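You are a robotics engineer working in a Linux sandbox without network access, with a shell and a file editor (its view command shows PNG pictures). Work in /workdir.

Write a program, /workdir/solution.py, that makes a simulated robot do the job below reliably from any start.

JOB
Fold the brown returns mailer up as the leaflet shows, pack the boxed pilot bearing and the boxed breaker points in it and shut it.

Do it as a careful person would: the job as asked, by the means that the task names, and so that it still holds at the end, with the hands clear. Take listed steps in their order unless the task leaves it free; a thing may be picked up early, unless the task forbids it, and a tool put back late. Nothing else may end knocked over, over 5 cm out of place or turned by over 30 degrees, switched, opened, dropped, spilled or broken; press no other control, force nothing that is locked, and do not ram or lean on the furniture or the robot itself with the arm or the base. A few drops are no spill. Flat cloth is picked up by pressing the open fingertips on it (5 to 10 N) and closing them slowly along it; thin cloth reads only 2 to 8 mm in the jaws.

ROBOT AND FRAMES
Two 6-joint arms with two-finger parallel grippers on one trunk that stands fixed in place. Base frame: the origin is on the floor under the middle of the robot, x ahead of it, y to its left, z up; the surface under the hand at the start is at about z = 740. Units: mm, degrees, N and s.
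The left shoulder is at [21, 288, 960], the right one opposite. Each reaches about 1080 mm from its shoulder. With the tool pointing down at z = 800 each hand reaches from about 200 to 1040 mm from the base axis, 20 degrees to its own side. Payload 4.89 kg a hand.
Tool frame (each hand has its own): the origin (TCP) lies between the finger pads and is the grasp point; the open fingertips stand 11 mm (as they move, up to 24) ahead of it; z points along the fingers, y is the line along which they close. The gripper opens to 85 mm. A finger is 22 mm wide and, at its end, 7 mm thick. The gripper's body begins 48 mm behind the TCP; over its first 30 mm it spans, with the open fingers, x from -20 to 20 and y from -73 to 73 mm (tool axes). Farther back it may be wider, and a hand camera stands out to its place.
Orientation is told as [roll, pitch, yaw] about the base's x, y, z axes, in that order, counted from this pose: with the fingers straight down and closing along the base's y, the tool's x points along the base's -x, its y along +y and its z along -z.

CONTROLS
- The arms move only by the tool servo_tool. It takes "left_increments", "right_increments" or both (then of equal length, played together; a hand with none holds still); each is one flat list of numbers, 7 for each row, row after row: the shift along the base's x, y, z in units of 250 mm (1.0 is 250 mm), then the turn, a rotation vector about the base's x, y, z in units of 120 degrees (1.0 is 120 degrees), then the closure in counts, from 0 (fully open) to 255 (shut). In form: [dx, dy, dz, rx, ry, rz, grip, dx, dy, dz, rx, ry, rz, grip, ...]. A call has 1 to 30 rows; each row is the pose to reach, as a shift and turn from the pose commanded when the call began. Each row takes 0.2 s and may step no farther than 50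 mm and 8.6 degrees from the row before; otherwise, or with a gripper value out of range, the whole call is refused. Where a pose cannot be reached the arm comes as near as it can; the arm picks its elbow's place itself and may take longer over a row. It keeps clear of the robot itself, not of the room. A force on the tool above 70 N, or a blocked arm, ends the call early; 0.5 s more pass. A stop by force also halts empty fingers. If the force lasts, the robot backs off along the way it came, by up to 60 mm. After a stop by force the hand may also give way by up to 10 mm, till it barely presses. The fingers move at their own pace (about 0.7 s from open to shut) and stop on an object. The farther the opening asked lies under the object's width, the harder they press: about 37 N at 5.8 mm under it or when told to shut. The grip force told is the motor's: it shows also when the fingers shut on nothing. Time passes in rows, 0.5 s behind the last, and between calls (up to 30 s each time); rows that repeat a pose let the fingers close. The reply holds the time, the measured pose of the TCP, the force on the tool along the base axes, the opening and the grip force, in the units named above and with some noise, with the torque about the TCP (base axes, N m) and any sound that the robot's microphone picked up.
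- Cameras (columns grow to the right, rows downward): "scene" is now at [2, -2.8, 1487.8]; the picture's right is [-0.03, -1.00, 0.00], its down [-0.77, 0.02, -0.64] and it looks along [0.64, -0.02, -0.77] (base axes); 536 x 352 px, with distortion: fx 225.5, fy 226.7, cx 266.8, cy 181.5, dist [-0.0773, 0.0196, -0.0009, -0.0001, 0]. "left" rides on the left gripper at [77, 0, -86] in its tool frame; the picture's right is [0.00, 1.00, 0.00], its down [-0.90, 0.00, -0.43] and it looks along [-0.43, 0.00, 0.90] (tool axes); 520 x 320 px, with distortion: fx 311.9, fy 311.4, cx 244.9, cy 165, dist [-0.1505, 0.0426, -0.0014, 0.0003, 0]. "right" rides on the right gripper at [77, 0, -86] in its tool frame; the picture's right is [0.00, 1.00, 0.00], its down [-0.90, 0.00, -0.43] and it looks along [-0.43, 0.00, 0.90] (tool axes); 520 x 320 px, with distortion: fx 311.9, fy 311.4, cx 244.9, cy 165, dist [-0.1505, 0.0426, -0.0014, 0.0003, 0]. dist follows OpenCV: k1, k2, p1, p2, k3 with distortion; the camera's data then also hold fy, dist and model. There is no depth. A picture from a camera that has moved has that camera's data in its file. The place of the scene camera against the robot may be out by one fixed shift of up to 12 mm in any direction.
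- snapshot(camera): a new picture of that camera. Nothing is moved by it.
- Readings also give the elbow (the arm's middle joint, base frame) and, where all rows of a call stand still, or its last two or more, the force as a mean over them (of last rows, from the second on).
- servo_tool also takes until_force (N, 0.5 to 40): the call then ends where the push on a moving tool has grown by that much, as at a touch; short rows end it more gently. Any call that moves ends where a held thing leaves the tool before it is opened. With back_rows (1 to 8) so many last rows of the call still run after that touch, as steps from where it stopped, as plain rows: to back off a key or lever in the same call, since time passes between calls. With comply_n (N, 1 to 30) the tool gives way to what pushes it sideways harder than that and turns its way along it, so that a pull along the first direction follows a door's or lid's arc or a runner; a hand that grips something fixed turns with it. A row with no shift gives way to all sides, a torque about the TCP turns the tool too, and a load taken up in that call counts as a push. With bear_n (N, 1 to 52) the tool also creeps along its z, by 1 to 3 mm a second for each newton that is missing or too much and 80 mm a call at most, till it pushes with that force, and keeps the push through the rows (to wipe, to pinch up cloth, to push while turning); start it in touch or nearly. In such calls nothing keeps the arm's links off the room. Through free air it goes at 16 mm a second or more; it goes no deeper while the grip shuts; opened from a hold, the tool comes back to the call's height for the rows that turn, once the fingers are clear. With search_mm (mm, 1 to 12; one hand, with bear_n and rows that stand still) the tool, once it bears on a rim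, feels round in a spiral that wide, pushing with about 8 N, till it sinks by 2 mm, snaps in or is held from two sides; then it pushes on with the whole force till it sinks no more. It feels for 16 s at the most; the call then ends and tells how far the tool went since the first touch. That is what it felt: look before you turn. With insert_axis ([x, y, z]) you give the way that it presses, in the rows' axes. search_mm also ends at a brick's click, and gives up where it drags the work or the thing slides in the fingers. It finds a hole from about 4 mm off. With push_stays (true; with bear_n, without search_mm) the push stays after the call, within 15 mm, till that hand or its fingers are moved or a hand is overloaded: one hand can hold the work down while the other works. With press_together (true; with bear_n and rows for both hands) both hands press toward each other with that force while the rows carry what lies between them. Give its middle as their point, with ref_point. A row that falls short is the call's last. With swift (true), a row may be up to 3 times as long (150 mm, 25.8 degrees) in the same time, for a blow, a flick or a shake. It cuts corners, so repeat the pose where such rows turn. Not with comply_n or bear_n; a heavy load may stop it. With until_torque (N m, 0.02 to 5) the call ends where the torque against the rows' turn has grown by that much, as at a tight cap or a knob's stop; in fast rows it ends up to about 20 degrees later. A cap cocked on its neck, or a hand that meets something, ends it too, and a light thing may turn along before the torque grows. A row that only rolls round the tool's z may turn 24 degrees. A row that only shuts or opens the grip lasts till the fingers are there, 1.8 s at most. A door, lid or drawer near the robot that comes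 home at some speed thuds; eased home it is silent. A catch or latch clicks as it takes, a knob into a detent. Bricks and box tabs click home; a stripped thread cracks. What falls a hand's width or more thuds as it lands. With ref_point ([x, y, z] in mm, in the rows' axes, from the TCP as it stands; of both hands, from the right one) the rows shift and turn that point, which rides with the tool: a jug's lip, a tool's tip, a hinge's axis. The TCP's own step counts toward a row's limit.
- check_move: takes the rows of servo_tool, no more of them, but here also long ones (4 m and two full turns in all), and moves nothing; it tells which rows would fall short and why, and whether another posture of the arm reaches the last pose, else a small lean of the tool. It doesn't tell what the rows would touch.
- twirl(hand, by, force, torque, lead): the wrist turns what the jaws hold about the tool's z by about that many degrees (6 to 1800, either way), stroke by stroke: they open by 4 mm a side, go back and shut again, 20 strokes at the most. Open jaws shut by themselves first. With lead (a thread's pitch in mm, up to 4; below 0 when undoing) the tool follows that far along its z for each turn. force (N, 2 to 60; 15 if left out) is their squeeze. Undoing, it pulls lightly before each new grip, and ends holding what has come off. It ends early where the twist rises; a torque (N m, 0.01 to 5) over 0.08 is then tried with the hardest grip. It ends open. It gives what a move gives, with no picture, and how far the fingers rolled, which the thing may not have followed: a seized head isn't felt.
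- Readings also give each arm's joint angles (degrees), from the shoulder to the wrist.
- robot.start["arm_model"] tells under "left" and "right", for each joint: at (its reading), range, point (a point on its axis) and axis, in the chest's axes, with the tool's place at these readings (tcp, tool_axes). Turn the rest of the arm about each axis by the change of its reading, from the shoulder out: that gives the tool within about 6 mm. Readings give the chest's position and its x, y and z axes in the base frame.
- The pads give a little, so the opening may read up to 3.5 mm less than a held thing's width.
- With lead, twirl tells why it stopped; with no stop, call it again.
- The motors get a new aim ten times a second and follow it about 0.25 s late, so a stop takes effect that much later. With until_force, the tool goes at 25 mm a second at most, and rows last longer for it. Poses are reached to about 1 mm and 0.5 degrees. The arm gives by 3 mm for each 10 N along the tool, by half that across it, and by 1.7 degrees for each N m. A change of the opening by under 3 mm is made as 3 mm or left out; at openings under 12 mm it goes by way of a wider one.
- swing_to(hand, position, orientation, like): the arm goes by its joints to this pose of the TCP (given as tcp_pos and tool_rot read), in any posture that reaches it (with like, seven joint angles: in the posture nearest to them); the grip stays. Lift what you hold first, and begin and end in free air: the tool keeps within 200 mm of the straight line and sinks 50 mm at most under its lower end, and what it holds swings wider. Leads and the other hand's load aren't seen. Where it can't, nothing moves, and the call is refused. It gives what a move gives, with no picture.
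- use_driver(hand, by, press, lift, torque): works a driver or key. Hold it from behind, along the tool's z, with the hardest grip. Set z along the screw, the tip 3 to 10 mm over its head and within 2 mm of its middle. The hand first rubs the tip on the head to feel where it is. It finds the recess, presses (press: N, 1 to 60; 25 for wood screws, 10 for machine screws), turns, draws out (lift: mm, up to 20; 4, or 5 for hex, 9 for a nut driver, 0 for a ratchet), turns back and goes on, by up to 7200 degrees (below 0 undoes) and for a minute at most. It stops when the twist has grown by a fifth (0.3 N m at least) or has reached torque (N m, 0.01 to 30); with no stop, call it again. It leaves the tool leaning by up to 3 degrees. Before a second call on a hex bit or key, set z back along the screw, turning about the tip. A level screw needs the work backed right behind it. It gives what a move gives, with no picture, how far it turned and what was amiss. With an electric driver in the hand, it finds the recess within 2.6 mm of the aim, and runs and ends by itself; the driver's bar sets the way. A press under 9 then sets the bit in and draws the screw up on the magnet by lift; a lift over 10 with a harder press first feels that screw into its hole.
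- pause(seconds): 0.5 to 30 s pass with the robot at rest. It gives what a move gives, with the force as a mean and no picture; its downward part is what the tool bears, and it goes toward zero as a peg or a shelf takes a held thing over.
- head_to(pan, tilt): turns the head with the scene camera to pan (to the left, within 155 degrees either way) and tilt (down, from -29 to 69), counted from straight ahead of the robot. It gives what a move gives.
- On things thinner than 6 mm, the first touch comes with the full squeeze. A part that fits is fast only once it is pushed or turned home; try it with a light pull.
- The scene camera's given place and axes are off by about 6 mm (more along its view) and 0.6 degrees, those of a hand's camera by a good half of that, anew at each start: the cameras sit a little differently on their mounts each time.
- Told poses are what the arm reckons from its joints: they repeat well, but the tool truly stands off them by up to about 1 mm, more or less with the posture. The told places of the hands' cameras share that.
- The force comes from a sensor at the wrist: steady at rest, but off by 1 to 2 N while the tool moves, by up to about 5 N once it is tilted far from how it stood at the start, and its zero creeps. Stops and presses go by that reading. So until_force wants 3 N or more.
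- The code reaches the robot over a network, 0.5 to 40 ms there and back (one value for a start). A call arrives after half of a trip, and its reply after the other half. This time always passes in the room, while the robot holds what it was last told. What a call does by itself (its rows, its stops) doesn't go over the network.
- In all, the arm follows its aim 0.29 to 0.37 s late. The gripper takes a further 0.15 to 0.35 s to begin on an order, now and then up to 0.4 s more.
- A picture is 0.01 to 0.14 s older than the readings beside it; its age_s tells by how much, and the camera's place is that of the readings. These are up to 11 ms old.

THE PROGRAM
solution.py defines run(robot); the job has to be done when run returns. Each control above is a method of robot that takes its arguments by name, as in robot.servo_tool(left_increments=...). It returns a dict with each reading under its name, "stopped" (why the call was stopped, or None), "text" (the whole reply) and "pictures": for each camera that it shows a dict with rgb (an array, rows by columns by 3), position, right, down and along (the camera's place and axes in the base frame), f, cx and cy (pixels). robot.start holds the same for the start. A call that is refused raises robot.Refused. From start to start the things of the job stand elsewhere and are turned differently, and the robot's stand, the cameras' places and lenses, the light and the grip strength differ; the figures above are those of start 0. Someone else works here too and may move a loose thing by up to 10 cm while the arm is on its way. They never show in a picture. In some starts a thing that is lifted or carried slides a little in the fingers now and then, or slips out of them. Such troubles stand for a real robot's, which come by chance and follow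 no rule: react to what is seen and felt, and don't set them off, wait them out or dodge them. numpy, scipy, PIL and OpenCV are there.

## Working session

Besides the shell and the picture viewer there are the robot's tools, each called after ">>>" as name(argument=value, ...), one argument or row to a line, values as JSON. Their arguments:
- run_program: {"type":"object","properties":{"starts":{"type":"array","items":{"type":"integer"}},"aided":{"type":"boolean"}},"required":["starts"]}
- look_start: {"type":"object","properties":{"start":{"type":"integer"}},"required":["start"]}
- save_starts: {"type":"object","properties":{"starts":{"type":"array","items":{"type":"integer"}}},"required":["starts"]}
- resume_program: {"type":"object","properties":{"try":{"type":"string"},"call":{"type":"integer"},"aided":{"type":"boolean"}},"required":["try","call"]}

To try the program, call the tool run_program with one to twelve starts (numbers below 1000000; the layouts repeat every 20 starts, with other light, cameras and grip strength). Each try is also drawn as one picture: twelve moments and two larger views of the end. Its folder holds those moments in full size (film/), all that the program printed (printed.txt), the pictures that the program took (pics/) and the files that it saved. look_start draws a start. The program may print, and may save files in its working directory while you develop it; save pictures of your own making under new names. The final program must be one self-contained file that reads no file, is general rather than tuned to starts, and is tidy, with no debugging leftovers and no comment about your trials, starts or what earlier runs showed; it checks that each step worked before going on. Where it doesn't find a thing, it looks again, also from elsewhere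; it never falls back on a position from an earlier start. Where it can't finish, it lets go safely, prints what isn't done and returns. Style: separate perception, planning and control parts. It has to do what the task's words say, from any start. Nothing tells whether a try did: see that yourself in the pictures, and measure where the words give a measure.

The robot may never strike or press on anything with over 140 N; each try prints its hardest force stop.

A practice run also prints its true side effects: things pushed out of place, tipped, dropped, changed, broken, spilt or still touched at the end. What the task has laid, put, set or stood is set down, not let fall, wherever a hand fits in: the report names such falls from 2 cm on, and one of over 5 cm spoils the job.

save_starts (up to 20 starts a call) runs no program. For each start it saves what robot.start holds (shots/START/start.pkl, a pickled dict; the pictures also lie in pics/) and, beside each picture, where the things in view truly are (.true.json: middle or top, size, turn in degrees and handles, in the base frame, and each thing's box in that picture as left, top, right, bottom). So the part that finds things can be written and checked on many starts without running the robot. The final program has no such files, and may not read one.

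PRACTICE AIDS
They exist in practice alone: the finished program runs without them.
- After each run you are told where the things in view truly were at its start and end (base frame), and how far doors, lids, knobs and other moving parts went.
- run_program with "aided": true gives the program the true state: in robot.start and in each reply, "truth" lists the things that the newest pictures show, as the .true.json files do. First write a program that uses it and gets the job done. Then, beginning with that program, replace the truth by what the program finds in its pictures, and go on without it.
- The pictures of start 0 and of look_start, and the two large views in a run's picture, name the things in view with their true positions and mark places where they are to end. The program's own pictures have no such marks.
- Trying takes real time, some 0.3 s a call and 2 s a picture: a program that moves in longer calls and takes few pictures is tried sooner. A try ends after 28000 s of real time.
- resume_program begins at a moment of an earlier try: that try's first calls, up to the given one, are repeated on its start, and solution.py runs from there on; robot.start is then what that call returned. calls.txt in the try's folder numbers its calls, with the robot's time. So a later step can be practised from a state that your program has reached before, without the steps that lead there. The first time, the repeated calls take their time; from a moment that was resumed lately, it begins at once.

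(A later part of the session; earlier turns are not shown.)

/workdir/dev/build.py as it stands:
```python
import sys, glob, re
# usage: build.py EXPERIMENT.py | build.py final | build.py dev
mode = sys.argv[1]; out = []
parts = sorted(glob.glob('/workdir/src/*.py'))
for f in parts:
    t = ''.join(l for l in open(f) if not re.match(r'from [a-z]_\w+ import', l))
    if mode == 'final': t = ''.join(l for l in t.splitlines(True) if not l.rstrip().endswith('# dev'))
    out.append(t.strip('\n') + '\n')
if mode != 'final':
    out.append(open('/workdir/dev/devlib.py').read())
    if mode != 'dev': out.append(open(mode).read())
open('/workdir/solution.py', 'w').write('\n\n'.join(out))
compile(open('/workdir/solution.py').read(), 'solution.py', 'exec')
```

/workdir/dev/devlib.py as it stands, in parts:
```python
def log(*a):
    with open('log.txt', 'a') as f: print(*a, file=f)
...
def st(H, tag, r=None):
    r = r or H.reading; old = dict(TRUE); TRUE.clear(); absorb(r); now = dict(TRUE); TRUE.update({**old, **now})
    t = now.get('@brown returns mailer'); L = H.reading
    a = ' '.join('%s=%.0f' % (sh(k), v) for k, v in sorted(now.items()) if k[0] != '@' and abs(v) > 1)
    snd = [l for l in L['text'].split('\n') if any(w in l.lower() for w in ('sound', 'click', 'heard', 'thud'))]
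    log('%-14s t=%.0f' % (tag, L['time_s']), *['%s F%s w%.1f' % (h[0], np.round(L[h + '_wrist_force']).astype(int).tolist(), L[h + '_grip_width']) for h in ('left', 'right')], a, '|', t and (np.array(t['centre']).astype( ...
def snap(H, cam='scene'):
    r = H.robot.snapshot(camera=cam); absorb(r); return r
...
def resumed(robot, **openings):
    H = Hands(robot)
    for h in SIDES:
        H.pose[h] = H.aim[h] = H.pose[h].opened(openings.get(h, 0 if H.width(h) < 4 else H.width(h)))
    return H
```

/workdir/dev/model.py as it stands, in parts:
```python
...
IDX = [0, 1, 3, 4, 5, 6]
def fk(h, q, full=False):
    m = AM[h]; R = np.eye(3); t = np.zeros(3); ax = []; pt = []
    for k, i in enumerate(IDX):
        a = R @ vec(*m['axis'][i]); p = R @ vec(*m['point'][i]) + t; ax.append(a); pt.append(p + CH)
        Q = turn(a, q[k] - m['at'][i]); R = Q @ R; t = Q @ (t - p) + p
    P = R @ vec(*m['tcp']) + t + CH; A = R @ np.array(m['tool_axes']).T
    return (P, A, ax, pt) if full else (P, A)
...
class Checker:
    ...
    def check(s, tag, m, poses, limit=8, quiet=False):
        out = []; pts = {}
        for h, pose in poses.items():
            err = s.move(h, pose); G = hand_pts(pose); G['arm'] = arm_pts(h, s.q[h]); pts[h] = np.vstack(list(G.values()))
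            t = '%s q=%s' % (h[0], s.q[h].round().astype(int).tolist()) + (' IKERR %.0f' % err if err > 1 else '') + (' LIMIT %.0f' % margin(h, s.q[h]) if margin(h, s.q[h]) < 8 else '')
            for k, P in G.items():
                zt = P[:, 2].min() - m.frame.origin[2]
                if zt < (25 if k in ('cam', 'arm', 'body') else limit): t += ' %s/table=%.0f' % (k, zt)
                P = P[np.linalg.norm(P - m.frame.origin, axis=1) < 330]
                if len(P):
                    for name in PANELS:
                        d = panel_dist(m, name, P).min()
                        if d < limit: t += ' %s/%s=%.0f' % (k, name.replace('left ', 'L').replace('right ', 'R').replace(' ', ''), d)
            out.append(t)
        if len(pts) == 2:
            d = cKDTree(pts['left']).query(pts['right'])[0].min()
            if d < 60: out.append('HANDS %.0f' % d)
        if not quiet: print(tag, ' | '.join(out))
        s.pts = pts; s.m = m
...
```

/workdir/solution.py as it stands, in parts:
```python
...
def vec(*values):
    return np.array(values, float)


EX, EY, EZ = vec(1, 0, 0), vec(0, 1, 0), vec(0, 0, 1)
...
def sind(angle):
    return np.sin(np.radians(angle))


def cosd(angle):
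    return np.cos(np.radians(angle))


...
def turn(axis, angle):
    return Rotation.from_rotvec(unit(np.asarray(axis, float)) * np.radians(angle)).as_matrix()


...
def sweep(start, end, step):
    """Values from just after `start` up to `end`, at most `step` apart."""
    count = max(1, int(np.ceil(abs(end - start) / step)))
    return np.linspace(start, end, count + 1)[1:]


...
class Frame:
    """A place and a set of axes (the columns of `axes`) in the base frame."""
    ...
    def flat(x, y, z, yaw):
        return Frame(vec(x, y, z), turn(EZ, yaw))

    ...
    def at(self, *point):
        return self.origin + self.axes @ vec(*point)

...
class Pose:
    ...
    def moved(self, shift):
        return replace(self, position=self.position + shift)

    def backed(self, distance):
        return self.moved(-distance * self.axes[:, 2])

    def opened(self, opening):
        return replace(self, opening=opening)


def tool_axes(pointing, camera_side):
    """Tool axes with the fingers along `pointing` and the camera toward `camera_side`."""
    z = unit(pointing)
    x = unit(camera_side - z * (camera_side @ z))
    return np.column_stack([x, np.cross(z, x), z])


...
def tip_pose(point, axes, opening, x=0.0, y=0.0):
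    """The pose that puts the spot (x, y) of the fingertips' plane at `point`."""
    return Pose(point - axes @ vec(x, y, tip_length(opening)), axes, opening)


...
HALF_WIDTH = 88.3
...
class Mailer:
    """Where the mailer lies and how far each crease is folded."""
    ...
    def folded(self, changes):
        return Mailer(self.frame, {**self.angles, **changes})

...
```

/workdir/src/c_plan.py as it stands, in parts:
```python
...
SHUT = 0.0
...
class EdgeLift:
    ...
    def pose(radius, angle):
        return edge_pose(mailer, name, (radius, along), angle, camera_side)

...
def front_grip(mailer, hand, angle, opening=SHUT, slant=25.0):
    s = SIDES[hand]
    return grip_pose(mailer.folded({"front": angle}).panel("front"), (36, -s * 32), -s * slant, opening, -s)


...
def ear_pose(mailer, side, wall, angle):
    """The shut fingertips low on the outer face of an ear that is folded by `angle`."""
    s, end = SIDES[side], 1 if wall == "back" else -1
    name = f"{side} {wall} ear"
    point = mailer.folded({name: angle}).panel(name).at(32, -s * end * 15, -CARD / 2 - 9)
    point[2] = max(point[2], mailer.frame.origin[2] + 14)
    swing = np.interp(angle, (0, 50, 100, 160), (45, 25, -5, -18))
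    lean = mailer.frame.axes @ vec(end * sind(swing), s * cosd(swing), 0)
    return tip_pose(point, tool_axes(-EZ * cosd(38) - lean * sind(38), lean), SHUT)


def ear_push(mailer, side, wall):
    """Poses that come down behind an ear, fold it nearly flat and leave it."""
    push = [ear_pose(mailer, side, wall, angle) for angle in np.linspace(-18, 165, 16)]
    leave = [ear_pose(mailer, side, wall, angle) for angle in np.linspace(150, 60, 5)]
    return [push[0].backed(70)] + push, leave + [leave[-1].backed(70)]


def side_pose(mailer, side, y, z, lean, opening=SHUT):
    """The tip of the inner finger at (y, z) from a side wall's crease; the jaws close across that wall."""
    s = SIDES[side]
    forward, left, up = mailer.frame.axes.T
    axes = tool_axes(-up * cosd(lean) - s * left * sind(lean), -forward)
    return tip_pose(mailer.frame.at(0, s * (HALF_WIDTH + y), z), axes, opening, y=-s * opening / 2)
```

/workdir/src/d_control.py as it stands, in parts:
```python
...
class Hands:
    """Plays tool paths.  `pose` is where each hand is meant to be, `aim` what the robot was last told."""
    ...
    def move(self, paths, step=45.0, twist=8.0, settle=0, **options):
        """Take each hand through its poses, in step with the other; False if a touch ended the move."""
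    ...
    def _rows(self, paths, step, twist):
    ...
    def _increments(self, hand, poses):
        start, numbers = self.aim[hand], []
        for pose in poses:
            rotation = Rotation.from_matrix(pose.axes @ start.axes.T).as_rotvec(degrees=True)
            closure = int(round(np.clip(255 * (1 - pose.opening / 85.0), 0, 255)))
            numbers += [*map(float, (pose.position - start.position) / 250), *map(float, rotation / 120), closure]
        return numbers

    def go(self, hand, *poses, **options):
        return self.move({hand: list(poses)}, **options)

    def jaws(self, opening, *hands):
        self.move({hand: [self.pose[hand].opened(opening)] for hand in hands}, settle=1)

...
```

```bash
cd /workdir; python3 - <<'E'
p='src/c_plan.py'; t=open(p).read()
t=t.replace("""    swing = np.interp(angle, (0, 50, 100, 160), (45, 25, -5, -18))
    lean = mailer.frame.axes @ vec(end * sind(swing), s * cosd(swing), 0)
    return tip_pose(point, tool_axes(-EZ * cosd(38) - lean * sind(38), lean), SHUT)
""","""    swing = np.interp(angle, (-30, 40, 130), (50, 15, -50 if wall == "back" else -18))
    lean = mailer.frame.axes @ vec(end * sind(swing), s * cosd(swing), 0)
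    return tip_pose(point, tool_axes(-EZ * cosd(42) - lean * sind(42), s * mailer.frame.axes[:, 1]), SHUT)
""").replace("at(32, -s * end * 15,","at(33, -s * end * 14,")
t=t.replace("np.linspace(-18, 165, 16)","np.linspace(-45 if wall == 'back' else -20, 168, 18)")
open(p,'w').write(t)
E
cat > dev/c3.py <<'E'
from model import *
from c_plan import *
m = Mailer(Frame.flat(520, -50, 740, 0), {'front': 75, 'back': 88}); C = Checker(); ims=[]
hold = front_grip(m, 'right', 75)
for wall in ('back', 'front'):
    for a in (-45 if wall=='back' else -20, 0, 30, 60, 90, 130, 168):
        mm = m.folded({'left %s ear' % wall: max(a, -25)})
        C.check('%s %d' % (wall, a), mm, {'left': ear_pose(m, 'left', wall, a)})
    m = m.folded({'left %s ear' % wall: 88})
E
cd dev; python3 c3.py
```

```text
back -45 l q=[10, 48, 80, 98, 59, -81] pad/table=7 pad/Lbackear=8
back 0 l q=[7, 42, 95, 113, 54, -83] pad/table=7 pad/Lbackear=0 link/Lbackear=0
back 30 l q=[5, 37, 108, 132, 50, -84] pad/table=7 pad/Lbackear=0 pad/Louter=4 link/Lbackear=2
back 60 l q=[5, 36, 121, 161, 48, -83] pad/Lbackear=0 pad/Louter=6 link/Lbackear=2
back 90 l q=[10, 38, 128, 192, 55, -78] pad/table=8 pad/Lbackear=0 pad/Louter=5 link/Lbackear=6
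back 130 l q=[22, 42, 129, 211, 78, -72] pad/floor=6 pad/Lbackear=0 link/front=6 link/Lfrontear=0 link/Lbackear=4
back 168 l q=[23, 43, 125, 209, 79, -71] pad/floor=5 pad/back=7 pad/Lbackear=3 link/front=0 link/Lfrontear=0 link/Lbackear=5
front -20 l q=[19, 41, 144, 225, 73, -73] pad/table=6 pad/Lfrontear=0 link/Lfrontear=0
front 0 l q=[13, 40, 144, 217, 64, -77] pad/table=5 pad/Lfrontear=0 link/Lfrontear=0
front 30 l q=[8, 35, 140, 198, 54, -81] pad/Lfrontear=0 pad/Louter=5 link/Lfrontear=0
front 60 l q=[7, 33, 133, 179, 50, -81] pad/Lfrontear=0 link/Lfrontear=2
front 90 l q=[8, 32, 126, 163, 48, -79] pad/Lfrontear=1 link/Lfrontear=7
front 130 l q=[11, 33, 117, 144, 48, -76] pad/Lfrontear=1 link/Lfrontear=5 link/Lbackear=6 link/Lwing=7
front 168 l q=[13, 34, 118, 148, 48, -73] pad/floor=8 pad/front=6 pad/Lfrontear=1 link/front=7 link/Lfrontear=3 link/Lbackear=3
```

```bash
cd /workdir; sed -i 's/(-30, 40, 130), (50, 15, -50 if wall == "back" else -18)/(-30, 40, 130), (50, 15, -33 if wall == "back" else -15)/; s/-EZ \* cosd(42) - lean \* sind(42)/-EZ * cosd(38) - lean * sind(38)/' src/c_plan.py; cd dev; python3 c3.py; cd ..
cat > dev/e4.py <<'E'
def run(robot):
    H = resumed(robot); m = Mailer(Frame.flat(519, -51, 740, 0), {'front': 75, 'back': 88})
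    g = front_grip(m, 'right', 46, 40)
    H.move({'left': [H.pose['left'].moved(vec(0, 60, 80))], 'right': [g.backed(70)]})
    H.go('right', g, step=15); H.jaws(SHUT, 'right'); H.go('right', *[front_grip(m, 'right', a) for a in sweep(46, 75, 7)]); st(H, 'grip')
    for wall in ('back', 'front'):
        push, leave = ear_push(m, 'left', wall)
        H.go('left', push[0].moved(vec(0, 40, 40)), push[0]); H.go('left', *push[1:11], step=15); st(H, wall + ' half')
        H.go('left', *push[11:], step=12); st(H, wall + ' pushed')
        H.go('left', *leave, step=25); st(H, wall + ' left')
    edge = m.frame.at(0, -HALF_WIDTH, 0); Q = turn(m.frame.axes[:, 0], 10)
    up = Mailer(Frame(edge + Q @ (m.frame.origin - edge), Q @ m.frame.axes))
    S = lambda *a: side_pose(m, 'left', *a)
    H.move({'right': [front_grip(up, 'right', 60)], 'left': [S(170, 80, 50), S(150, 9, 50)]}, step=30); st(H, 'raised')
    H.go('left', S(112, 9, 50), step=15); st(H, 'under')
    arc = lambda a: S(112 * cosd(a) + 8 * sind(a), 1.5 + 112 * sind(a) - 8 * cosd(a), np.interp(a, (20, 90), (50, 25)))
    H.move({'right': [front_grip(m, 'right', 80)], 'left': [arc(25)]}, step=10); st(H, 'down')
    H.move({'right': [front_grip(m, 'right', 90)], 'left': [arc(a) for a in sweep(25, 90, 7)]}); st(H, 'arc90')
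    def over(a, r=38): return S(-3 - r * sind(a) + 8 * cosd(a), 64.5 + r * cosd(a) + 8 * sind(a), np.interp(a, (0, 75), (25, 0)))
    H.go('left', *[over(a) for a in sweep(0, 75, 10)]); st(H, 'over')
    H.go('left', *[S(-36, 80, 0, w) for w in sweep(0, 66, 8)], settle=2); st(H, 'opened')
    H.go('left', S(-36, 76, 10, 66), S(-36, 70, 20, 60), S(-36, 66, 20, 50), step=4, twist=4, settle=1); st(H, 'tilt')
    H.go('left', S(-36, 50, 12, 44), step=4); st(H, 'd50')
    H.go('left', S(-34, 32, 0, 38), step=4); st(H, 'd30')
    for w in (28, 20, 14, 10, 4):
        H.go('left', S(2.5 - max(w, 10), 32, 0, max(w, 10)).opened(w), settle=2); st(H, 'w%d' % w)
    H.go('left', S(-18, 32, 0, 30), settle=3); st(H, 'open'); snap(H, 'left')
E
python3 dev/build.py dev/e4.py
```

```text
back -45 l q=[11, 47, 82, 102, 62, -79] pad/table=7 pad/Lbackear=8
back 0 l q=[8, 41, 96, 117, 57, -82] pad/table=7 pad/Lbackear=0 link/Lbackear=0
back 30 l q=[6, 36, 108, 134, 53, -82] pad/table=8 pad/Lbackear=0 pad/Louter=5 link/Lbackear=1
back 60 l q=[7, 34, 118, 155, 52, -81] pad/Lbackear=0 pad/Louter=6 link/Lbackear=2
back 90 l q=[10, 35, 125, 176, 55, -78] pad/Lbackear=0 pad/Louter=6 link/Lbackear=6
back 130 l q=[17, 38, 127, 196, 67, -73] pad/floor=6 pad/Lbackear=0 link/Lfrontear=5 link/Lbackear=3 link/Lwing=4
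back 168 l q=[19, 40, 123, 194, 68, -71] pad/floor=5 pad/back=7 pad/Lbackear=2 link/back=3 link/lid=2 link/Lbackear=3 link/Lwing=0
front -20 l q=[20, 37, 143, 216, 75, -72] pad/table=6 pad/Lfrontear=0 link/Lfrontear=0
front 0 l q=[15, 36, 142, 209, 67, -75] pad/table=6 pad/Lfrontear=1 link/Lfrontear=0
front 30 l q=[10, 33, 138, 192, 58, -79] pad/Lfrontear=0 pad/Louter=6 link/Lfrontear=0
front 60 l q=[9, 31, 132, 176, 54, -79] pad/Lfrontear=0 link/Lfrontear=1
front 90 l q=[10, 31, 126, 163, 52, -78] pad/Lfrontear=0 link/Lfrontear=6
front 130 l q=[12, 32, 119, 149, 52, -75] pad/Lfrontear=0 link/Lfrontear=4 link/Lwing=1
front 168 l q=[14, 33, 119, 152, 52, -72] pad/front=6 pad/Lfrontear=2 link/front=5 link/Lfrontear=2 link/Lbackear=7
```

>>> resume_program(
  try="028_start0",
  call=32,
  aided=true,
)

```text
start 0: the program crashed; ended at 70 s after 1 calls; force stops 0; side effects: none; picture: runs/029_start0/film.png
truly, at the start (base frame, mm): brown returns mailer middle [596.0, -83.0, 741.0], turned -93.0 degrees; boxed pilot bearing middle [669.0, 228.0, 749.0], turned -128.0 degrees; brown returns mailer inside top [600.0, -83.0, 743.0], turned -93.0 degrees; boxed breaker points middle [590.0, -372.0, 749.0], turned -87.0 degrees; brown returns mailer left inner wall middle [606.0, 106.0, 741.0], turned to -0.0 degrees (shut 90.0, open 0.0); brown returns mailer left wall top middle [604.0, 72.0, 741.0], turned to -0.0 degrees (shut 90.0, open 0.0); brown returns mailer left front ear middle [520.0, 29.0, 741.0], turned to -0.0 degrees (shut 90.0, open 0.0); brown returns mailer left outer wall middle [602.0, 37.0, 741.0], turned to -0.0 degrees (shut 90.0, open 0.0); brown returns mailer right inner wall middle [586.0, -271.0, 741.0], turned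 to -0.0 degrees (shut 90.0, open 0.0); brown returns mailer right wall top middle [587.0, -237.0, 741.0], turned to -0.0 degrees (shut 90.0, open 0.0); brown returns mailer left back ear middle [683.0, 20.0, 741.0], turned to 0.0 degrees (shut 90.0, open 0.0); brown returns mailer right outer wall middle [589.0, -202.0, 741.0], turned to -0.0 degrees (shut 90.0, open 0.0); brown returns mailer front wall middle [513.0, -78.0, 741.0], turned to 0.0 degrees (shut 90.0, open 0.0); brown returns mailer right back ear middle [671.0, -194.0, 741.0], turned to 0.0 degrees (shut 90.0, open 0.0); brown returns mailer right front ear middle [508.0, -186.0, 741.0], turned to -0.0 degrees (shut 90.0, open 0.0); brown returns mailer left lid wing middle [765.0, 9.0, 741.0], turned to 0.0 degrees (shut 90.0, open 0.0)
truly, at the end (base frame, mm): brown returns mailer middle [518.0, -51.0, 742.0], turned -90.0 degrees; boxed pilot bearing middle [669.0, 228.0, 749.0], turned -128.0 degrees; brown returns mailer inside top [522.0, -51.0, 743.0], turned -90.0 degrees; boxed breaker points middle [590.0, -372.0, 749.0], turned -87.0 degrees; brown returns mailer left lid wing middle [567.0, 49.0, 854.0], turned to 0.0 degrees (shut 90.0, open 0.0); brown returns mailer left back ear middle [572.0, 56.0, 772.0], turned to -9.9 degrees (shut 90.0, open 0.0); brown returns mailer left inner wall middle [517.0, 138.0, 744.0], turned to 1.2 degrees (shut 90.0, open 0.0); brown returns mailer left wall top middle [517.0, 104.0, 742.0], turned to 1.1 degrees (shut 90.0, open 0.0); brown returns mailer left outer wall middle [517.0, 69.0, 742.0], turned to 0.6 degrees (shut 90.0, open 0.0); brown returns mailer right inner wall middle [518.0, -240.0, 742.0], turned to 0.0 degrees (shut 90.0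, open 0.0); brown returns mailer right front ear middle [442.0, -159.0, 759.0], turned to 0.0 degrees (shut 90.0, open 0.0); brown returns mailer right wall top middle [518.0, -206.0, 742.0], turned to 0.2 degrees (shut 90.0, open 0.0); brown returns mailer right lid wing middle [568.0, -151.0, 854.0], turned to 0.0 degrees (shut 90.0, open 0.0); brown returns mailer lid middle [567.0, -51.0, 854.0], turned to 0.1 degrees (shut 90.0, open 0.0); brown returns mailer left front ear middle [441.0, 56.0, 759.0], turned to 1.3 degrees (shut 90.0, open 0.0); brown returns mailer tuck flap middle [566.0, -51.0, 932.0], turned to 0.0 degrees (shut 90.0, open 0.0)
truly, parts that move: brown returns mailer left inner wall turns from 90 (shut) to 0 (open) degrees: -0 at the start, -0 to 1.3 on the way, 1.2 at the end; brown returns mailer left wall top turns from 90 (shut) to 0 (open) degrees: -0 at the start, -0.1 to 2.5 on the way, 1.1 at the end; brown returns mailer left front ear turns from 90 (shut) to 0 (open) degrees: -0 at the start, -0 to 3.8 on the way, 1.3 at the end; brown returns mailer left outer wall turns from 90 (shut) to 0 (open) degrees: -0 at the start, -0 to 6.9 on the way, 0.6 at the end; brown returns mailer right inner wall turns from 90 (shut) to 0 (open) degrees: -0 at the start, -0 to -0 on the way, 0 at the end; brown returns mailer right wall top turns from 90 (shut) to 0 (open) degrees: -0 at the start, -0 to 0.2 on the way, 0.2 at the end; brown returns mailer left back ear turns from 90 (shut) to 0 (open) degrees: 0 at the start, -56.5 to 73.4 on the way, -9.9 at the end; brown returns mailer right outer wall turns from 90 (shut) to 0 (open) degrees: -0 at the start, -0 to 0.5 on the way, 0.5 at the end
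Traceback (most recent call last):
  File "solution.py", line 468, in run
    H.move({'left': [H.pose['left'].moved(vec(0, 60, 80))], 'right': [g.backed(70)]})
    ~~~~~~^^^^^^^^^^^^^^^^^^^^^^^^^^^^^^^^^^^^^^^^^^^^^^^^^^^^^^^^^^^^^^^^^^^^^^^^^^^
  File "solution.py", line 379, in move
    raise Trouble(f"a move was cut short ({stopped})")
<run_path>.Trouble: a move was cut short (pose not reached)
```

```bash
cd /workdir; cat runs/029*/log.txt | tail -32
```

```text
  !! None ['left', 'right'] ["right hand out of reach, approached as far as the arm can: row 3 (row 3: the arm would meet the robot's body; short by 16.0 mm and 1.0 degrees)"]
```

```bash
cd /workdir; cat > dev/e3.py <<'E'
def probe(H, hand, poses):
    rows = H._rows({hand: poses}, 1000, 1000)
    r = H.robot.check_move(**{hand + '_increments': H._increments(hand, [r[hand] for r in rows])})
    return r
def run(robot):
    H = Hands(robot); first = True
    for x in (470, 520, 570):
        for y, yaw in ((0, 0), (-100, 0), (100, 0), (0, 30), (0, 57), (-120, 45), (120, 45)):
            for slant in (25, 45):
                m = Mailer(Frame.flat(x, y, 740, yaw))
                r = probe(H, 'right', [front_grip(m, 'right', a, 40, slant).backed(40) for a in (90, 80, 70, 60, 50, 40, 30)])
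                if first: log(r['text'], list(r.keys())); first = False
                log(x, y, yaw, slant, r['text'].replace('\n', ' ')[:230])
E
python3 dev/build.py dev/e3.py
```

```text
(no output)
```

>>> run_program(
  starts=[0],
  aided=true,
)

```text
start 0: the program ran to its end; ended at 1 s after 42 calls; force stops 0; side effects: none; picture: runs/030_start0/film.png
truly, at the start (base frame, mm): brown returns mailer middle [596.0, -83.0, 741.0], turned -93.0 degrees; boxed pilot bearing middle [669.0, 228.0, 749.0], turned -128.0 degrees; brown returns mailer inside top [600.0, -83.0, 743.0], turned -93.0 degrees; boxed breaker points middle [590.0, -372.0, 749.0], turned -87.0 degrees; brown returns mailer left inner wall middle [606.0, 106.0, 741.0], turned to -0.0 degrees (shut 90.0, open 0.0); brown returns mailer left wall top middle [604.0, 72.0, 741.0], turned to -0.0 degrees (shut 90.0, open 0.0); brown returns mailer left front ear middle [520.0, 29.0, 741.0], turned to -0.0 degrees (shut 90.0, open 0.0); brown returns mailer left outer wall middle [602.0, 37.0, 741.0], turned to -0.0 degrees (shut 90.0, open 0.0); brown returns mailer right inner wall middle [586.0, -271.0, 741.0], turned to -0.0 degrees (shut 90.0, open 0.0); brown returns mailer right wall top middle [587.0, -237.0, 741.0], turned to -0.0 degrees (shut 90.0, open 0.0); brown returns mailer left back ear middle [683.0, 20.0, 741.0], turned to 0.0 degrees (shut 90.0, open 0.0); brown returns mailer right outer wall middle [589.0, -202.0, 741.0], turned to -0.0 degrees (shut 90.0, open 0.0); brown returns mailer front wall middle [513.0, -78.0, 741.0], turned to 0.0 degrees (shut 90.0, open 0.0); brown returns mailer right back ear middle [671.0, -194.0, 741.0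], turned to 0.0 degrees (shut 90.0, open 0.0); brown returns mailer right front ear middle [508.0, -186.0, 741.0], turned to -0.0 degrees (shut 90.0, open 0.0); brown returns mailer left lid wing middle [765.0, 9.0, 741.0], turned to 0.0 degrees (shut 90.0, open 0.0)
truly, at the end (base frame, mm): brown returns mailer middle [596.0, -83.0, 741.0], turned -93.0 degrees; boxed pilot bearing middle [669.0, 228.0, 749.0], turned -128.0 degrees; brown returns mailer inside top [600.0, -83.0, 743.0], turned -93.0 degrees; boxed breaker points middle [590.0, -372.0, 749.0], turned -87.0 degrees; brown returns mailer left inner wall middle [606.0, 106.0, 741.0], turned to -0.0 degrees (shut 90.0, open 0.0); brown returns mailer left wall top middle [604.0, 72.0, 741.0], turned to -0.0 degrees (shut 90.0, open 0.0); brown returns mailer left front ear middle [520.0, 29.0, 741.0], turned to -0.0 degrees (shut 90.0, open 0.0); brown returns mailer left outer wall middle [602.0, 37.0, 741.0], turned to -0.0 degrees (shut 90.0, open 0.0); brown returns mailer right inner wall middle [586.0, -271.0, 741.0], turned to -0.0 degrees (shut 90.0, open 0.0); brown returns mailer right wall top middle [587.0, -237.0, 741.0], turned to -0.0 degrees (shut 90.0, open 0.0); brown returns mailer left back ear middle [683.0, 20.0, 741.0], turned to 0.0 degrees (shut 90.0, open 0.0); brown returns mailer right outer wall middle [589.0, -202.0, 741.0], turned to -0.0 degrees (shut 90.0, open 0.0); brown returns mailer front wall middle [513.0, -78.0, 741.0], turned to 0.0 degrees (shut 90.0, open 0.0); brown returns mailer right back ear middle [671.0, -194.0, 741.0], turned to 0.0 degrees (shut 90.0, open 0.0); brown returns mailer right front ear middle [508.0, -186.0, 741.0], turned to -0.0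 degrees (shut 90.0, open 0.0); brown returns mailer left lid wing middle [765.0, 9.0, 741.0], turned to 0.0 degrees (shut 90.0, open 0.0)
truly, parts that move: brown returns mailer left inner wall turns from 90 (shut) to 0 (open) degrees: -0 at the start, -0 to -0 on the way, -0 at the end; brown returns mailer left wall top turns from 90 (shut) to 0 (open) degrees: -0 at the start, -0 to -0 on the way, -0 at the end; brown returns mailer left front ear turns from 90 (shut) to 0 (open) degrees: -0 at the start, -0 to -0 on the way, -0 at the end; brown returns mailer left outer wall turns from 90 (shut) to 0 (open) degrees: -0 at the start, -0 to -0 on the way, -0 at the end; brown returns mailer right inner wall turns from 90 (shut) to 0 (open) degrees: -0 at the start, -0 to -0 on the way, -0 at the end; brown returns mailer right wall top turns from 90 (shut) to 0 (open) degrees: -0 at the start, -0 to -0 on the way, -0 at the end; brown returns mailer left back ear turns from 90 (shut) to 0 (open) degrees: 0 at the start, 0 to 0 on the way, 0 at the end; brown returns mailer right outer wall turns from 90 (shut) to 0 (open) degrees: -0 at the start, -0 to -0 on the way, -0 at the end
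```

```bash
cd /workdir; cat runs/030*/log.txt | sed 's/right hand//; s/the arm would meet the robot.s body/BODY/g; s/short by//g; s/degrees/d/g' | cut -c1-150
```

```text
 would fall short: row 7 (row 7: BODY;  17.0 mm and 11.0 d; no clear posture reaches the last pose from here; it does with the tool turned by [-9.0, 1
470 0 0 25  would fall short: row 7 (row 7: BODY;  17.0 mm and 11.0 d; no clear posture reaches the last pose from here; it does with the tool turned 
470 0 0 45  would fall short: row 6, 7 (row 6: BODY;  17.0 mm and 13.0 d; another posture of the arm reaches the last pose)
470 -100 0 25  would fall short: row 4, 5, 6, 7 (row 4: BODY;  8.0 mm and 5.0 d; no clear posture reaches the last pose from here; it does with the to
470 -100 0 45  would fall short: row 4, 5, 6, 7 (row 4: BODY;  15.0 mm and 12.0 d; no clear posture reaches the last pose from here; it does with the 
470 100 0 25  would fall short: row 7 (row 7: BODY;  16.0 mm and 11.0 d; no clear posture reaches the last pose from here; it does with the tool turne
470 100 0 45  would fall short: row 6, 7 (row 6: BODY;  11.0 mm and 9.0 d; no clear posture reaches the last pose from here; it does with the tool tur
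470 0 30 25  would fall short: row 7 (row 7: BODY;  16.0 mm and 11.0 d; no clear posture reaches the last pose from here; it does with the tool turned
470 0 30 45 every row is in reach
470 0 57 25  would fall short: row 7 (row 7: joint 6 at its end (1 is at the shoulder);  7.0 mm and 4.0 d; another posture of the arm reaches the last
470 0 57 45  would fall short: row 5, 6, 7 (row 5: joint 6 at its end (1 is at the shoulder);  10.0 mm and 9.0 d; another posture of the arm reaches t
470 -120 45 25  would fall short: row 6, 7 (row 6: joint 6 at its end (1 is at the shoulder);  11.0 mm and 6.0 d; another posture of the arm reaches t
470 -120 45 45  would fall short: row 4, 5, 6, 7 (row 4: joint 6 at its end (1 is at the shoulder);  4.0 mm and 3.0 d; another posture of the arm reac
470 120 45 25 every row is in reach
470 120 45 45 every row is in reach
520 0 0 25  would fall short: row 7 (row 7: BODY;  16.0 mm and 11.0 d; no clear posture reaches the last pose from here; it does with the tool turned 
520 0 0 45  would fall short: row 7 (row 7: BODY;  15.0 mm and 12.0 d; another posture of the arm reaches the last pose)
520 -100 0 25  would fall short: row 6, 7 (row 6: BODY;  12.0 mm and 8.0 d; another posture of the arm reaches the last pose)
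520 -100 0 45  would fall short: row 5, 6, 7 (row 5: BODY;  6.0 mm and 4.0 d; another posture of the arm reaches the last pose)
520 100 0 25  would fall short: row 7 (row 7: BODY;  15.0 mm and 10.0 d; no clear posture reaches the last pose from here; it does with the tool turne
520 100 0 45 every row is in reach
520 0 30 25 every row is in reach
520 0 30 45 every row is in reach
520 0 57 25  would fall short: row 7 (row 7: joint 6 at its end (1 is at the shoulder);  3.0 mm and 1.0 d; another posture of the arm reaches the last
520 0 57 45  would fall short: row 5, 6, 7 (row 5: joint 6 at its end (1 is at the shoulder);  10.0 mm and 9.0 d; another posture of the arm reaches t
520 -120 45 25  would fall short: row 6, 7 (row 6: joint 6 at its end (1 is at the shoulder);  4.0 mm and 2.0 d; another posture of the arm reaches th
520 -120 45 45  would fall short: row 5, 6, 7 (row 5: joint 6 at its end (1 is at the shoulder);  16.0 mm and 13.0 d; another posture of the arm reach
520 120 45 25 every row is in reach
520 120 45 45 every row is in reach
570 0 0 25  would fall short: row 7 (row 7: BODY;  7.0 mm and 4.0 d; no clear posture reaches the last pose from here; it does with the tool turned by
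570 0 0 45 every row is in reach
570 -100 0 25  would fall short: row 7 (row 7: BODY;  9.0 mm and 5.0 d; another posture of the arm reaches the last pose)
570 -100 0 45  would fall short: row 6, 7 (row 6: BODY;  4.0 mm and 3.0 d; no clear posture reaches the last pose from here; it does with the tool tur
570 100 0 25 every row is in reach
570 100 0 45 every row is in reach
570 0 30 25 every row is in reach
570 0 30 45 every row is in reach
570 0 57 25 every row is in reach
570 0 57 45  would fall short: row 5, 6, 7 (row 5: joint 6 at its end (1 is at the shoulder);  10.0 mm and 6.0 d; another posture of the arm reaches t
570 -120 45 25  would fall short: row 7 (row 7: joint 6 at its end (1 is at the shoulder);  13.0 mm and 10.0 d; another posture of the arm reaches the
570 -120 45 45  would fall short: row 5, 6, 7 (row 5: joint 6 at its end (1 is at the shoulder);  14.0 mm and 11.0 d; another posture of the arm reach
570 120 45 25 every row is in reach
570 120 45 45 every row is in reach
```

```bash
cd /workdir/dev; cat > c4.py <<'E'
from model import *
from c_plan import *
import re
print(np.array(AM['right']['range'])[IDX].tolist())
for l in open('../runs/030_start0/log.txt').readlines()[1:]:
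    x, y, yaw, slant = map(int, l.split()[:4]); mm = re.search(r'short: row (\d)', l)
    if 'joint 6' in l: continue
    k = int(mm.group(1)) if mm else 8
    m = Mailer(Frame.flat(x, y, 740, yaw)); C = Checker(); qs = []
    for a in (90, 80, 70, 60, 50, 40, 30):
        C.move('right', front_grip(m, 'right', a, 40, slant).backed(40)); P, A, ax, pt = fk('right', C.q['right'], True)
        qs.append((C.q['right'].round().astype(int).tolist(), (P - A[:, 2] * 242).round().astype(int).tolist()))
    print(x, y, yaw, slant, 'OK', qs[k - 2], 'BAD', qs[k - 1] if k < 8 else '')
E
python3 c4.py
```

```text
[[-170.0, 170.0], [-95.0, 112.0], [2.0, 164.0], [-66.0, 273.0], [-170.0, 170.0], [-175.0, 175.0]]
470 0 0 25 OK ([37, 51, 150, 255, 95, -67], [178, -161, 943]) BAD ([42, 63, 146, 271, 102, -70], [147, -161, 898])
470 0 0 45 OK ([10, 55, 155, 256, 52, -80], [256, -248, 935]) BAD ([12, 68, 152, 276, 54, -81], [225, -248, 904])
470 -100 0 25 OK ([5, 10, 155, 188, 67, -84], [311, -261, 1036]) BAD ([7, 24, 162, 218, 68, -84], [262, -261, 1013])
470 -100 0 45 OK ([-14, 20, 160, 185, 42, -109], [332, -348, 979]) BAD ([-16, 37, 166, 215, 39, -113], [292, -348, 960])
470 100 0 25 OK ([51, 46, 136, 235, 106, -59], [178, -61, 943]) BAD ([55, 56, 133, 249, 114, -63], [147, -61, 898])
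470 100 0 45 OK ([31, 49, 142, 245, 68, -65], [256, -148, 935]) BAD ([34, 57, 140, 259, 73, -68], [225, -148, 904])
470 0 30 25 OK ([0, 48, 156, 238, 45, -117], [298, -286, 943]) BAD ([-4, 68, 155, 265, 38, -117], [271, -301, 898])
470 0 30 45 OK ([-13, 48, 153, 196, 21, -163], [360, -350, 868]) BAD 
470 120 45 25 OK ([12, 54, 139, 236, 38, -116], [356, -222, 898]) BAD 
470 120 45 45 OK ([6, 46, 133, 184, 21, -154], [455, -247, 868]) BAD 
520 0 0 25 OK ([31, 49, 146, 249, 90, -71], [228, -161, 943]) BAD ([35, 61, 143, 266, 96, -73], [197, -161, 898])
520 0 0 45 OK ([9, 61, 148, 264, 52, -82], [275, -248, 904]) BAD ([11, 71, 144, 280, 54, -84], [250, -248, 868])
520 -100 0 25 OK ([7, 40, 158, 240, 69, -85], [267, -261, 982]) BAD ([8, 60, 158, 270, 71, -85], [228, -261, 943])
520 -100 0 45 OK ([-13, 33, 157, 206, 40, -108], [342, -348, 960]) BAD ([-15, 51, 160, 236, 37, -110], [306, -348, 935])
520 100 0 25 OK ([45, 46, 133, 233, 101, -62], [228, -61, 943]) BAD ([49, 56, 130, 247, 108, -67], [197, -61, 898])
520 100 0 45 OK ([31, 63, 133, 265, 73, -74], [250, -148, 868]) BAD 
520 0 30 25 OK ([-3, 60, 149, 251, 38, -116], [321, -301, 898]) BAD 
520 0 30 45 OK ([-11, 47, 145, 192, 21, -157], [410, -350, 868]) BAD 
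520 120 45 25 OK ([10, 52, 133, 227, 37, -118], [406, -222, 898]) BAD 
520 120 45 45 OK ([5, 47, 126, 175, 21, -155], [505, -247, 868]) BAD 
570 0 0 25 OK ([26, 47, 142, 243, 86, -73], [278, -161, 943]) BAD ([29, 58, 139, 261, 91, -76], [247, -161, 898])
570 0 0 45 OK ([9, 66, 140, 269, 53, -85], [300, -248, 868]) BAD 
570 -100 0 25 OK ([6, 52, 153, 256, 70, -86], [278, -261, 943]) BAD ([7, 67, 150, 278, 71, -86], [247, -261, 898])
570 -100 0 45 OK ([-13, 44, 152, 225, 38, -106], [356, -348, 935]) BAD ([-14, 59, 152, 249, 35, -106], [325, -348, 904])
570 100 0 25 OK ([43, 55, 127, 244, 103, -69], [247, -61, 898]) BAD 
570 100 0 45 OK ([27, 62, 129, 259, 69, -76], [300, -148, 868]) BAD 
570 0 30 25 OK ([-3, 55, 142, 241, 39, -116], [371, -301, 898]) BAD 
570 0 30 45 OK ([-9, 47, 137, 188, 21, -153], [460, -350, 868]) BAD 
570 0 57 25 OK ([-9, 38, 128, 158, 27, -176], [529, -359, 898]) BAD 
570 120 45 25 OK ([9, 51, 127, 218, 36, -120], [456, -222, 898]) BAD 
570 120 45 45 OK ([4, 48, 119, 167, 21, -157], [555, -247, 868]) BAD 
```

```bash
cd /workdir; python3 - <<'E'
p='dev/model.py'; t=open(p).read()
t=t.replace("""            for k, P in G.items():
                zt""","""            w3 = pose.position - pose.axes[:, 2] * 242
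            if s.q[h][2] > 157 or s.q[h][3] > 256 or (w3[0] < 225 and w3[2] < 935): t += ' BODY'
            for k, P in G.items():
                zt""")
open(p,'w').write(t)
p='dev/e4.py'; t=open(p).read()
t=t.replace("front_grip(m, 'right', 46, 40)","front_grip(m, 'right', 55, 54)").replace("g.backed(70)","g.backed(35).moved(30 * EZ), g.backed(35)").replace("sweep(46, 75, 7)","sweep(55, 75, 7)")
open(p,'w').write(t)
E
python3 dev/build.py dev/e4.py
```

```text
(no output)
```

>>> resume_program(
  try="028_start0",
  call=32,
  aided=true,
)

```text
start 0: the program ran to its end; ended at 128 s after 28 calls; force stops 0; side effects: return box front is still touched; return box left dust is still touched; return box left inner is still touched; picture: runs/031_start0/film.png
truly, at the start (base frame, mm): brown returns mailer middle [596.0, -83.0, 741.0], turned -93.0 degrees; boxed pilot bearing middle [669.0, 228.0, 749.0], turned -128.0 degrees; brown returns mailer inside top [600.0, -83.0, 743.0], turned -93.0 degrees; boxed breaker points middle [590.0, -372.0, 749.0], turned -87.0 degrees; brown returns mailer left inner wall middle [606.0, 106.0, 741.0], turned to -0.0 degrees (shut 90.0, open 0.0); brown returns mailer left wall top middle [604.0, 72.0, 741.0], turned to -0.0 degrees (shut 90.0, open 0.0); brown returns mailer left front ear middle [520.0, 29.0, 741.0], turned to -0.0 degrees (shut 90.0, open 0.0); brown returns mailer left outer wall middle [602.0, 37.0, 741.0], turned to -0.0 degrees (shut 90.0, open 0.0); brown returns mailer right inner wall middle [586.0, -271.0, 741.0], turned to -0.0 degrees (shut 90.0, open 0.0); brown returns mailer right wall top middle [587.0, -237.0, 741.0], turned to -0.0 degrees (shut 90.0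, open 0.0); brown returns mailer left back ear middle [683.0, 20.0, 741.0], turned to 0.0 degrees (shut 90.0, open 0.0); brown returns mailer right outer wall middle [589.0, -202.0, 741.0], turned to -0.0 degrees (shut 90.0, open 0.0); brown returns mailer front wall middle [513.0, -78.0, 741.0], turned to 0.0 degrees (shut 90.0, open 0.0); brown returns mailer right back ear middle [671.0, -194.0, 741.0], turned to 0.0 degrees (shut 90.0, open 0.0); brown returns mailer right front ear middle [508.0, -186.0, 741.0], turned to -0.0 degrees (shut 90.0, open 0.0); brown returns mailer left lid wing middle [765.0, 9.0, 741.0], turned to 0.0 degrees (shut 90.0, open 0.0)
truly, at the end (base frame, mm): brown returns mailer middle [520.0, -51.0, 742.0], turned -90.0 degrees; boxed pilot bearing middle [669.0, 228.0, 749.0], turned -128.0 degrees; brown returns mailer inside top [524.0, -51.0, 743.0], turned -90.0 degrees; brown returns mailer left wall top middle [520.0, 36.0, 807.0], turned to 49.2 degrees (shut 90.0, open 0.0); brown returns mailer left inner wall middle [520.0, 20.0, 781.0], turned to 106.1 degrees (shut 90.0, open 0.0); brown returns mailer left outer wall middle [520.0, 38.0, 773.0], turned to 89.2 degrees (shut 90.0, open 0.0); brown returns mailer left front ear middle [491.0, 34.0, 772.0], turned to 89.4 degrees (shut 90.0, open 0.0); brown returns mailer left back ear middle [558.0, 34.0, 777.0], turned to 89.2 degrees (shut 90.0, open 0.0); brown returns mailer front wall middle [468.0, -51.0, 773.0], turned to 89.3 degrees (shut 90.0, open 0.0); brown returns mailer right front ear middle [468.0, -159.0, 772.0], turned to 0.2 degrees (shut 90.0, open 0.0); brown returns mailer back wall middle [581.0, -51.0, 772.0], turned to 74.0 degrees (shut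 90.0, open 0.0); brown returns mailer right outer wall middle [520.0, -171.0, 742.0], turned to 0.5 degrees (shut 90.0, open 0.0); brown returns mailer lid middle [600.0, -51.0, 851.0], turned to 3.4 degrees (shut 90.0, open 0.0); brown returns mailer right wall top middle [520.0, -206.0, 743.0], turned to 1.2 degrees (shut 90.0, open 0.0); brown returns mailer right back ear middle [589.0, -157.0, 768.0], turned to -24.8 degrees (shut 90.0, open 0.0); brown returns mailer right lid wing middle [600.0, -151.0, 851.0], turned to 0.0 degrees (shut 90.0, open 0.0)
truly, parts that move: brown returns mailer left inner wall turns from 90 (shut) to 0 (open) degrees: -0 at the start, -0 to 122.7 on the way, 106.1 at the end; brown returns mailer left wall top turns from 90 (shut) to 0 (open) degrees: -0 at the start, -0 to 77.7 on the way, 49.2 at the end; brown returns mailer left front ear turns from 90 (shut) to 0 (open) degrees: -0 at the start, -0 to 166.6 on the way, 89.4 at the end; brown returns mailer left outer wall turns from 90 (shut) to 0 (open) degrees: -0 at the start, -0.1 to 90.4 on the way, 89.2 at the end; brown returns mailer right inner wall turns from 90 (shut) to 0 (open) degrees: -0 at the start, -0 to -0 on the way, 0 at the end; brown returns mailer right wall top turns from 90 (shut) to 0 (open) degrees: -0 at the start, -0 to 3.3 on the way, 1.2 at the end; brown returns mailer left back ear turns from 90 (shut) to 0 (open) degrees: 0 at the start, -9.9 to 148.8 on the way, 89.2 at the end; brown returns mailer right outer wall turns from 90 (shut) to 0 (open) degrees: -0 at the start, -0 to 2.9 on the way, 0.5 at the end
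```

```bash
cd /workdir; cat runs/031*/log.txt | tail -32
```

```text
grip           t=76 l F[-1, 0, 0] w30.1 r F[2, 0, 6] w3.2 back=88 front=73 Lfe=1 Linner=1 Rbe=-28 | ([523, -50, 741], 0.0, 0) 
back half      t=81 l F[4, 5, 1] w0.0 r F[-3, -3, 10] w3.2 back=93 front=75 Lbe=65 Lfe=1 Linner=1 Lwing=4 lid=1 | ([519, -50, 742], 1.0, 0) 
back pushed    t=83 l F[-2, 4, 1] w0.0 r F[0, -2, 7] w2.9 back=76 front=74 Lbe=149 Lfe=1 Lwing=92 | ([522, -52, 742], -1.0, 0) 
back left      t=86 l F[-1, -1, -1] w0.0 r F[-2, -4, 9] w3.2 back=78 front=74 Lbe=76 Lfe=1 Lwing=45 Rbe=-27 | ([522, -51, 741], 0.0, 0) 
front half     t=92 l F[-2, 1, -1] w0.0 r F[0, -1, 8] w2.9 back=78 front=74 Lbe=76 Lfe=79 Lwing=45 Rbe=-27 | ([522, -51, 741], -1.0, 0) 
front pushed   t=94 l F[1, 0, 0] w0.0 r F[0, -2, 8] w3.2 back=78 front=74 Lbe=76 Lfe=167 Lwing=45 | ([522, -51, 741], 0.0, 0) 
front left     t=96 l F[-1, 0, 0] w0.0 r F[-2, -2, 8] w3.2 back=78 front=74 Lbe=76 Lfe=85 Lwing=45 Rbe=-27 | ([521, -50, 742], 0.0, 0) 
raised         t=100 l F[-1, 0, 0] w0.0 r F[0, 1, 8] w3.2 back=81 front=59 Lfe=85 Rbe=-27 Router=3 Rtop=3 | ([522, -54, 754], 0.0, 6) 
under          t=102 l F[0, 0, 0] w0.0 r F[0, 1, 8] w3.2 back=81 front=59 Lbe=76 Lfe=85 Rbe=-27 Router=3 Rtop=3 | ([522, -54, 754], 0.0, 6) 
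down           t=103 l F[0, 1, -1] w0.0 r F[2, -3, 6] w3.2 back=81 front=79 Lbe=76 Lfe=84 Linner=8 Louter=21 Ltop=9 Lwing=45 Rbe=-27 Rtop=1 | ([522, -52, 741], -1.0, 0) 
arc90          t=106 l F[-1, 2, 0] w0.0 r F[1, -2, 7] w2.9 back=74 front=89 Lbe=88 Lfe=89 Linner=5 Louter=85 Ltop=6 Lwing=82 Rtop=1 | ([521, -51, 742], 0.0, 0) 
over           t=108 l F[1, 2, 2] w0.0 r F[0, -3, 9] w2.9 back=76 front=89 Lbe=91 Lfe=90 Linner=24 Louter=90 Ltop=46 Lwing=69 lid=-1 Rtop=1 | ([520, -52, 741], 0.0, 0) 
opened         t=111 l F[0, 0, 2] w66.1 r F[1, -2, 7] w2.9 back=76 front=89 Lbe=88 Lfe=89 Linner=20 Louter=87 Ltop=58 Lwing=69 lid=-1 Rtop=1 | ([520, -51, 741], 0.0, 0) 
tilt           t=114 l F[0, 0, 2] w50.8 r F[0, -2, 8] w3.2 back=76 front=89 Lbe=88 Lfe=89 Linner=18 Louter=84 Ltop=78 Lwing=69 lid=-1 Rtop=1 | ([520, -51, 741], 0.0, 0) 
d50            t=115 l F[0, 0, 4] w44.8 r F[-1, -2, 9] w3.2 back=76 front=90 Lbe=91 Lfe=89 Linner=50 Louter=87 Ltop=69 Lwing=69 lid=-1 Rtop=1 | ([520, -51, 741], 0.0, 0) 
d30            t=117 l F[-4, 3, 18] w38.3 r F[0, -2, 8] w2.9 back=76 front=90 Lbe=89 Lfe=89 Linner=64 Louter=88 Ltop=70 Lwing=95 Rtop=1 | ([520, -51, 741], 0.0, 0) 
w28            t=118 l F[-3, 1, 17] w27.2 r F[0, -2, 8] w3.2 back=76 front=90 Lbe=92 Lfe=89 Linner=82 Louter=90 Ltop=64 Lwing=93 Rtop=1 | ([520, -51, 741], 0.0, 0) 
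w20            t=119 l F[-3, 3, 17] w19.3 r F[0, -3, 8] w3.2 back=75 front=89 Lbe=91 Lfe=90 Linner=100 Louter=90 Ltop=60 Lwing=86 Rtop=1 | ([520, -51, 741], 0.0, 0) 
w14            t=121 l F[-3, -1, 16] w15.7 r F[0, -3, 7] w3.2 back=76 front=89 Lbe=89 Lfe=89 Linner=109 Louter=89 Ltop=57 Lwing=83 Rtop=1 | ([520, -51, 741], 0.0, 0) 
w10            t=123 l F[-2, -2, 15] w12.4 r F[0, -2, 8] w3.2 back=76 front=89 Lbe=90 Lfe=90 Linner=119 Louter=90 Ltop=53 Lwing=81 Rtop=1 | ([520, -51, 741], 0.0, 0) 
w4             t=126 l F[-3, 1, 15] w9.5 r F[0, -2, 8] w3.2 back=76 front=89 Lbe=90 Lfe=90 Linner=123 Louter=90 Ltop=55 Lwing=80 Rtop=1 | ([520, -51, 741], 0.0, 0) 
open           t=128 l F[-1, 0, 14] w30.1 r F[1, -1, 9] w3.2 back=74 front=89 Lbe=89 Lfe=89 Linner=106 Louter=89 Ltop=49 Lwing=81 lid=3 Rtop=1 | ([520, -51, 742], 0.0, 0) 
```

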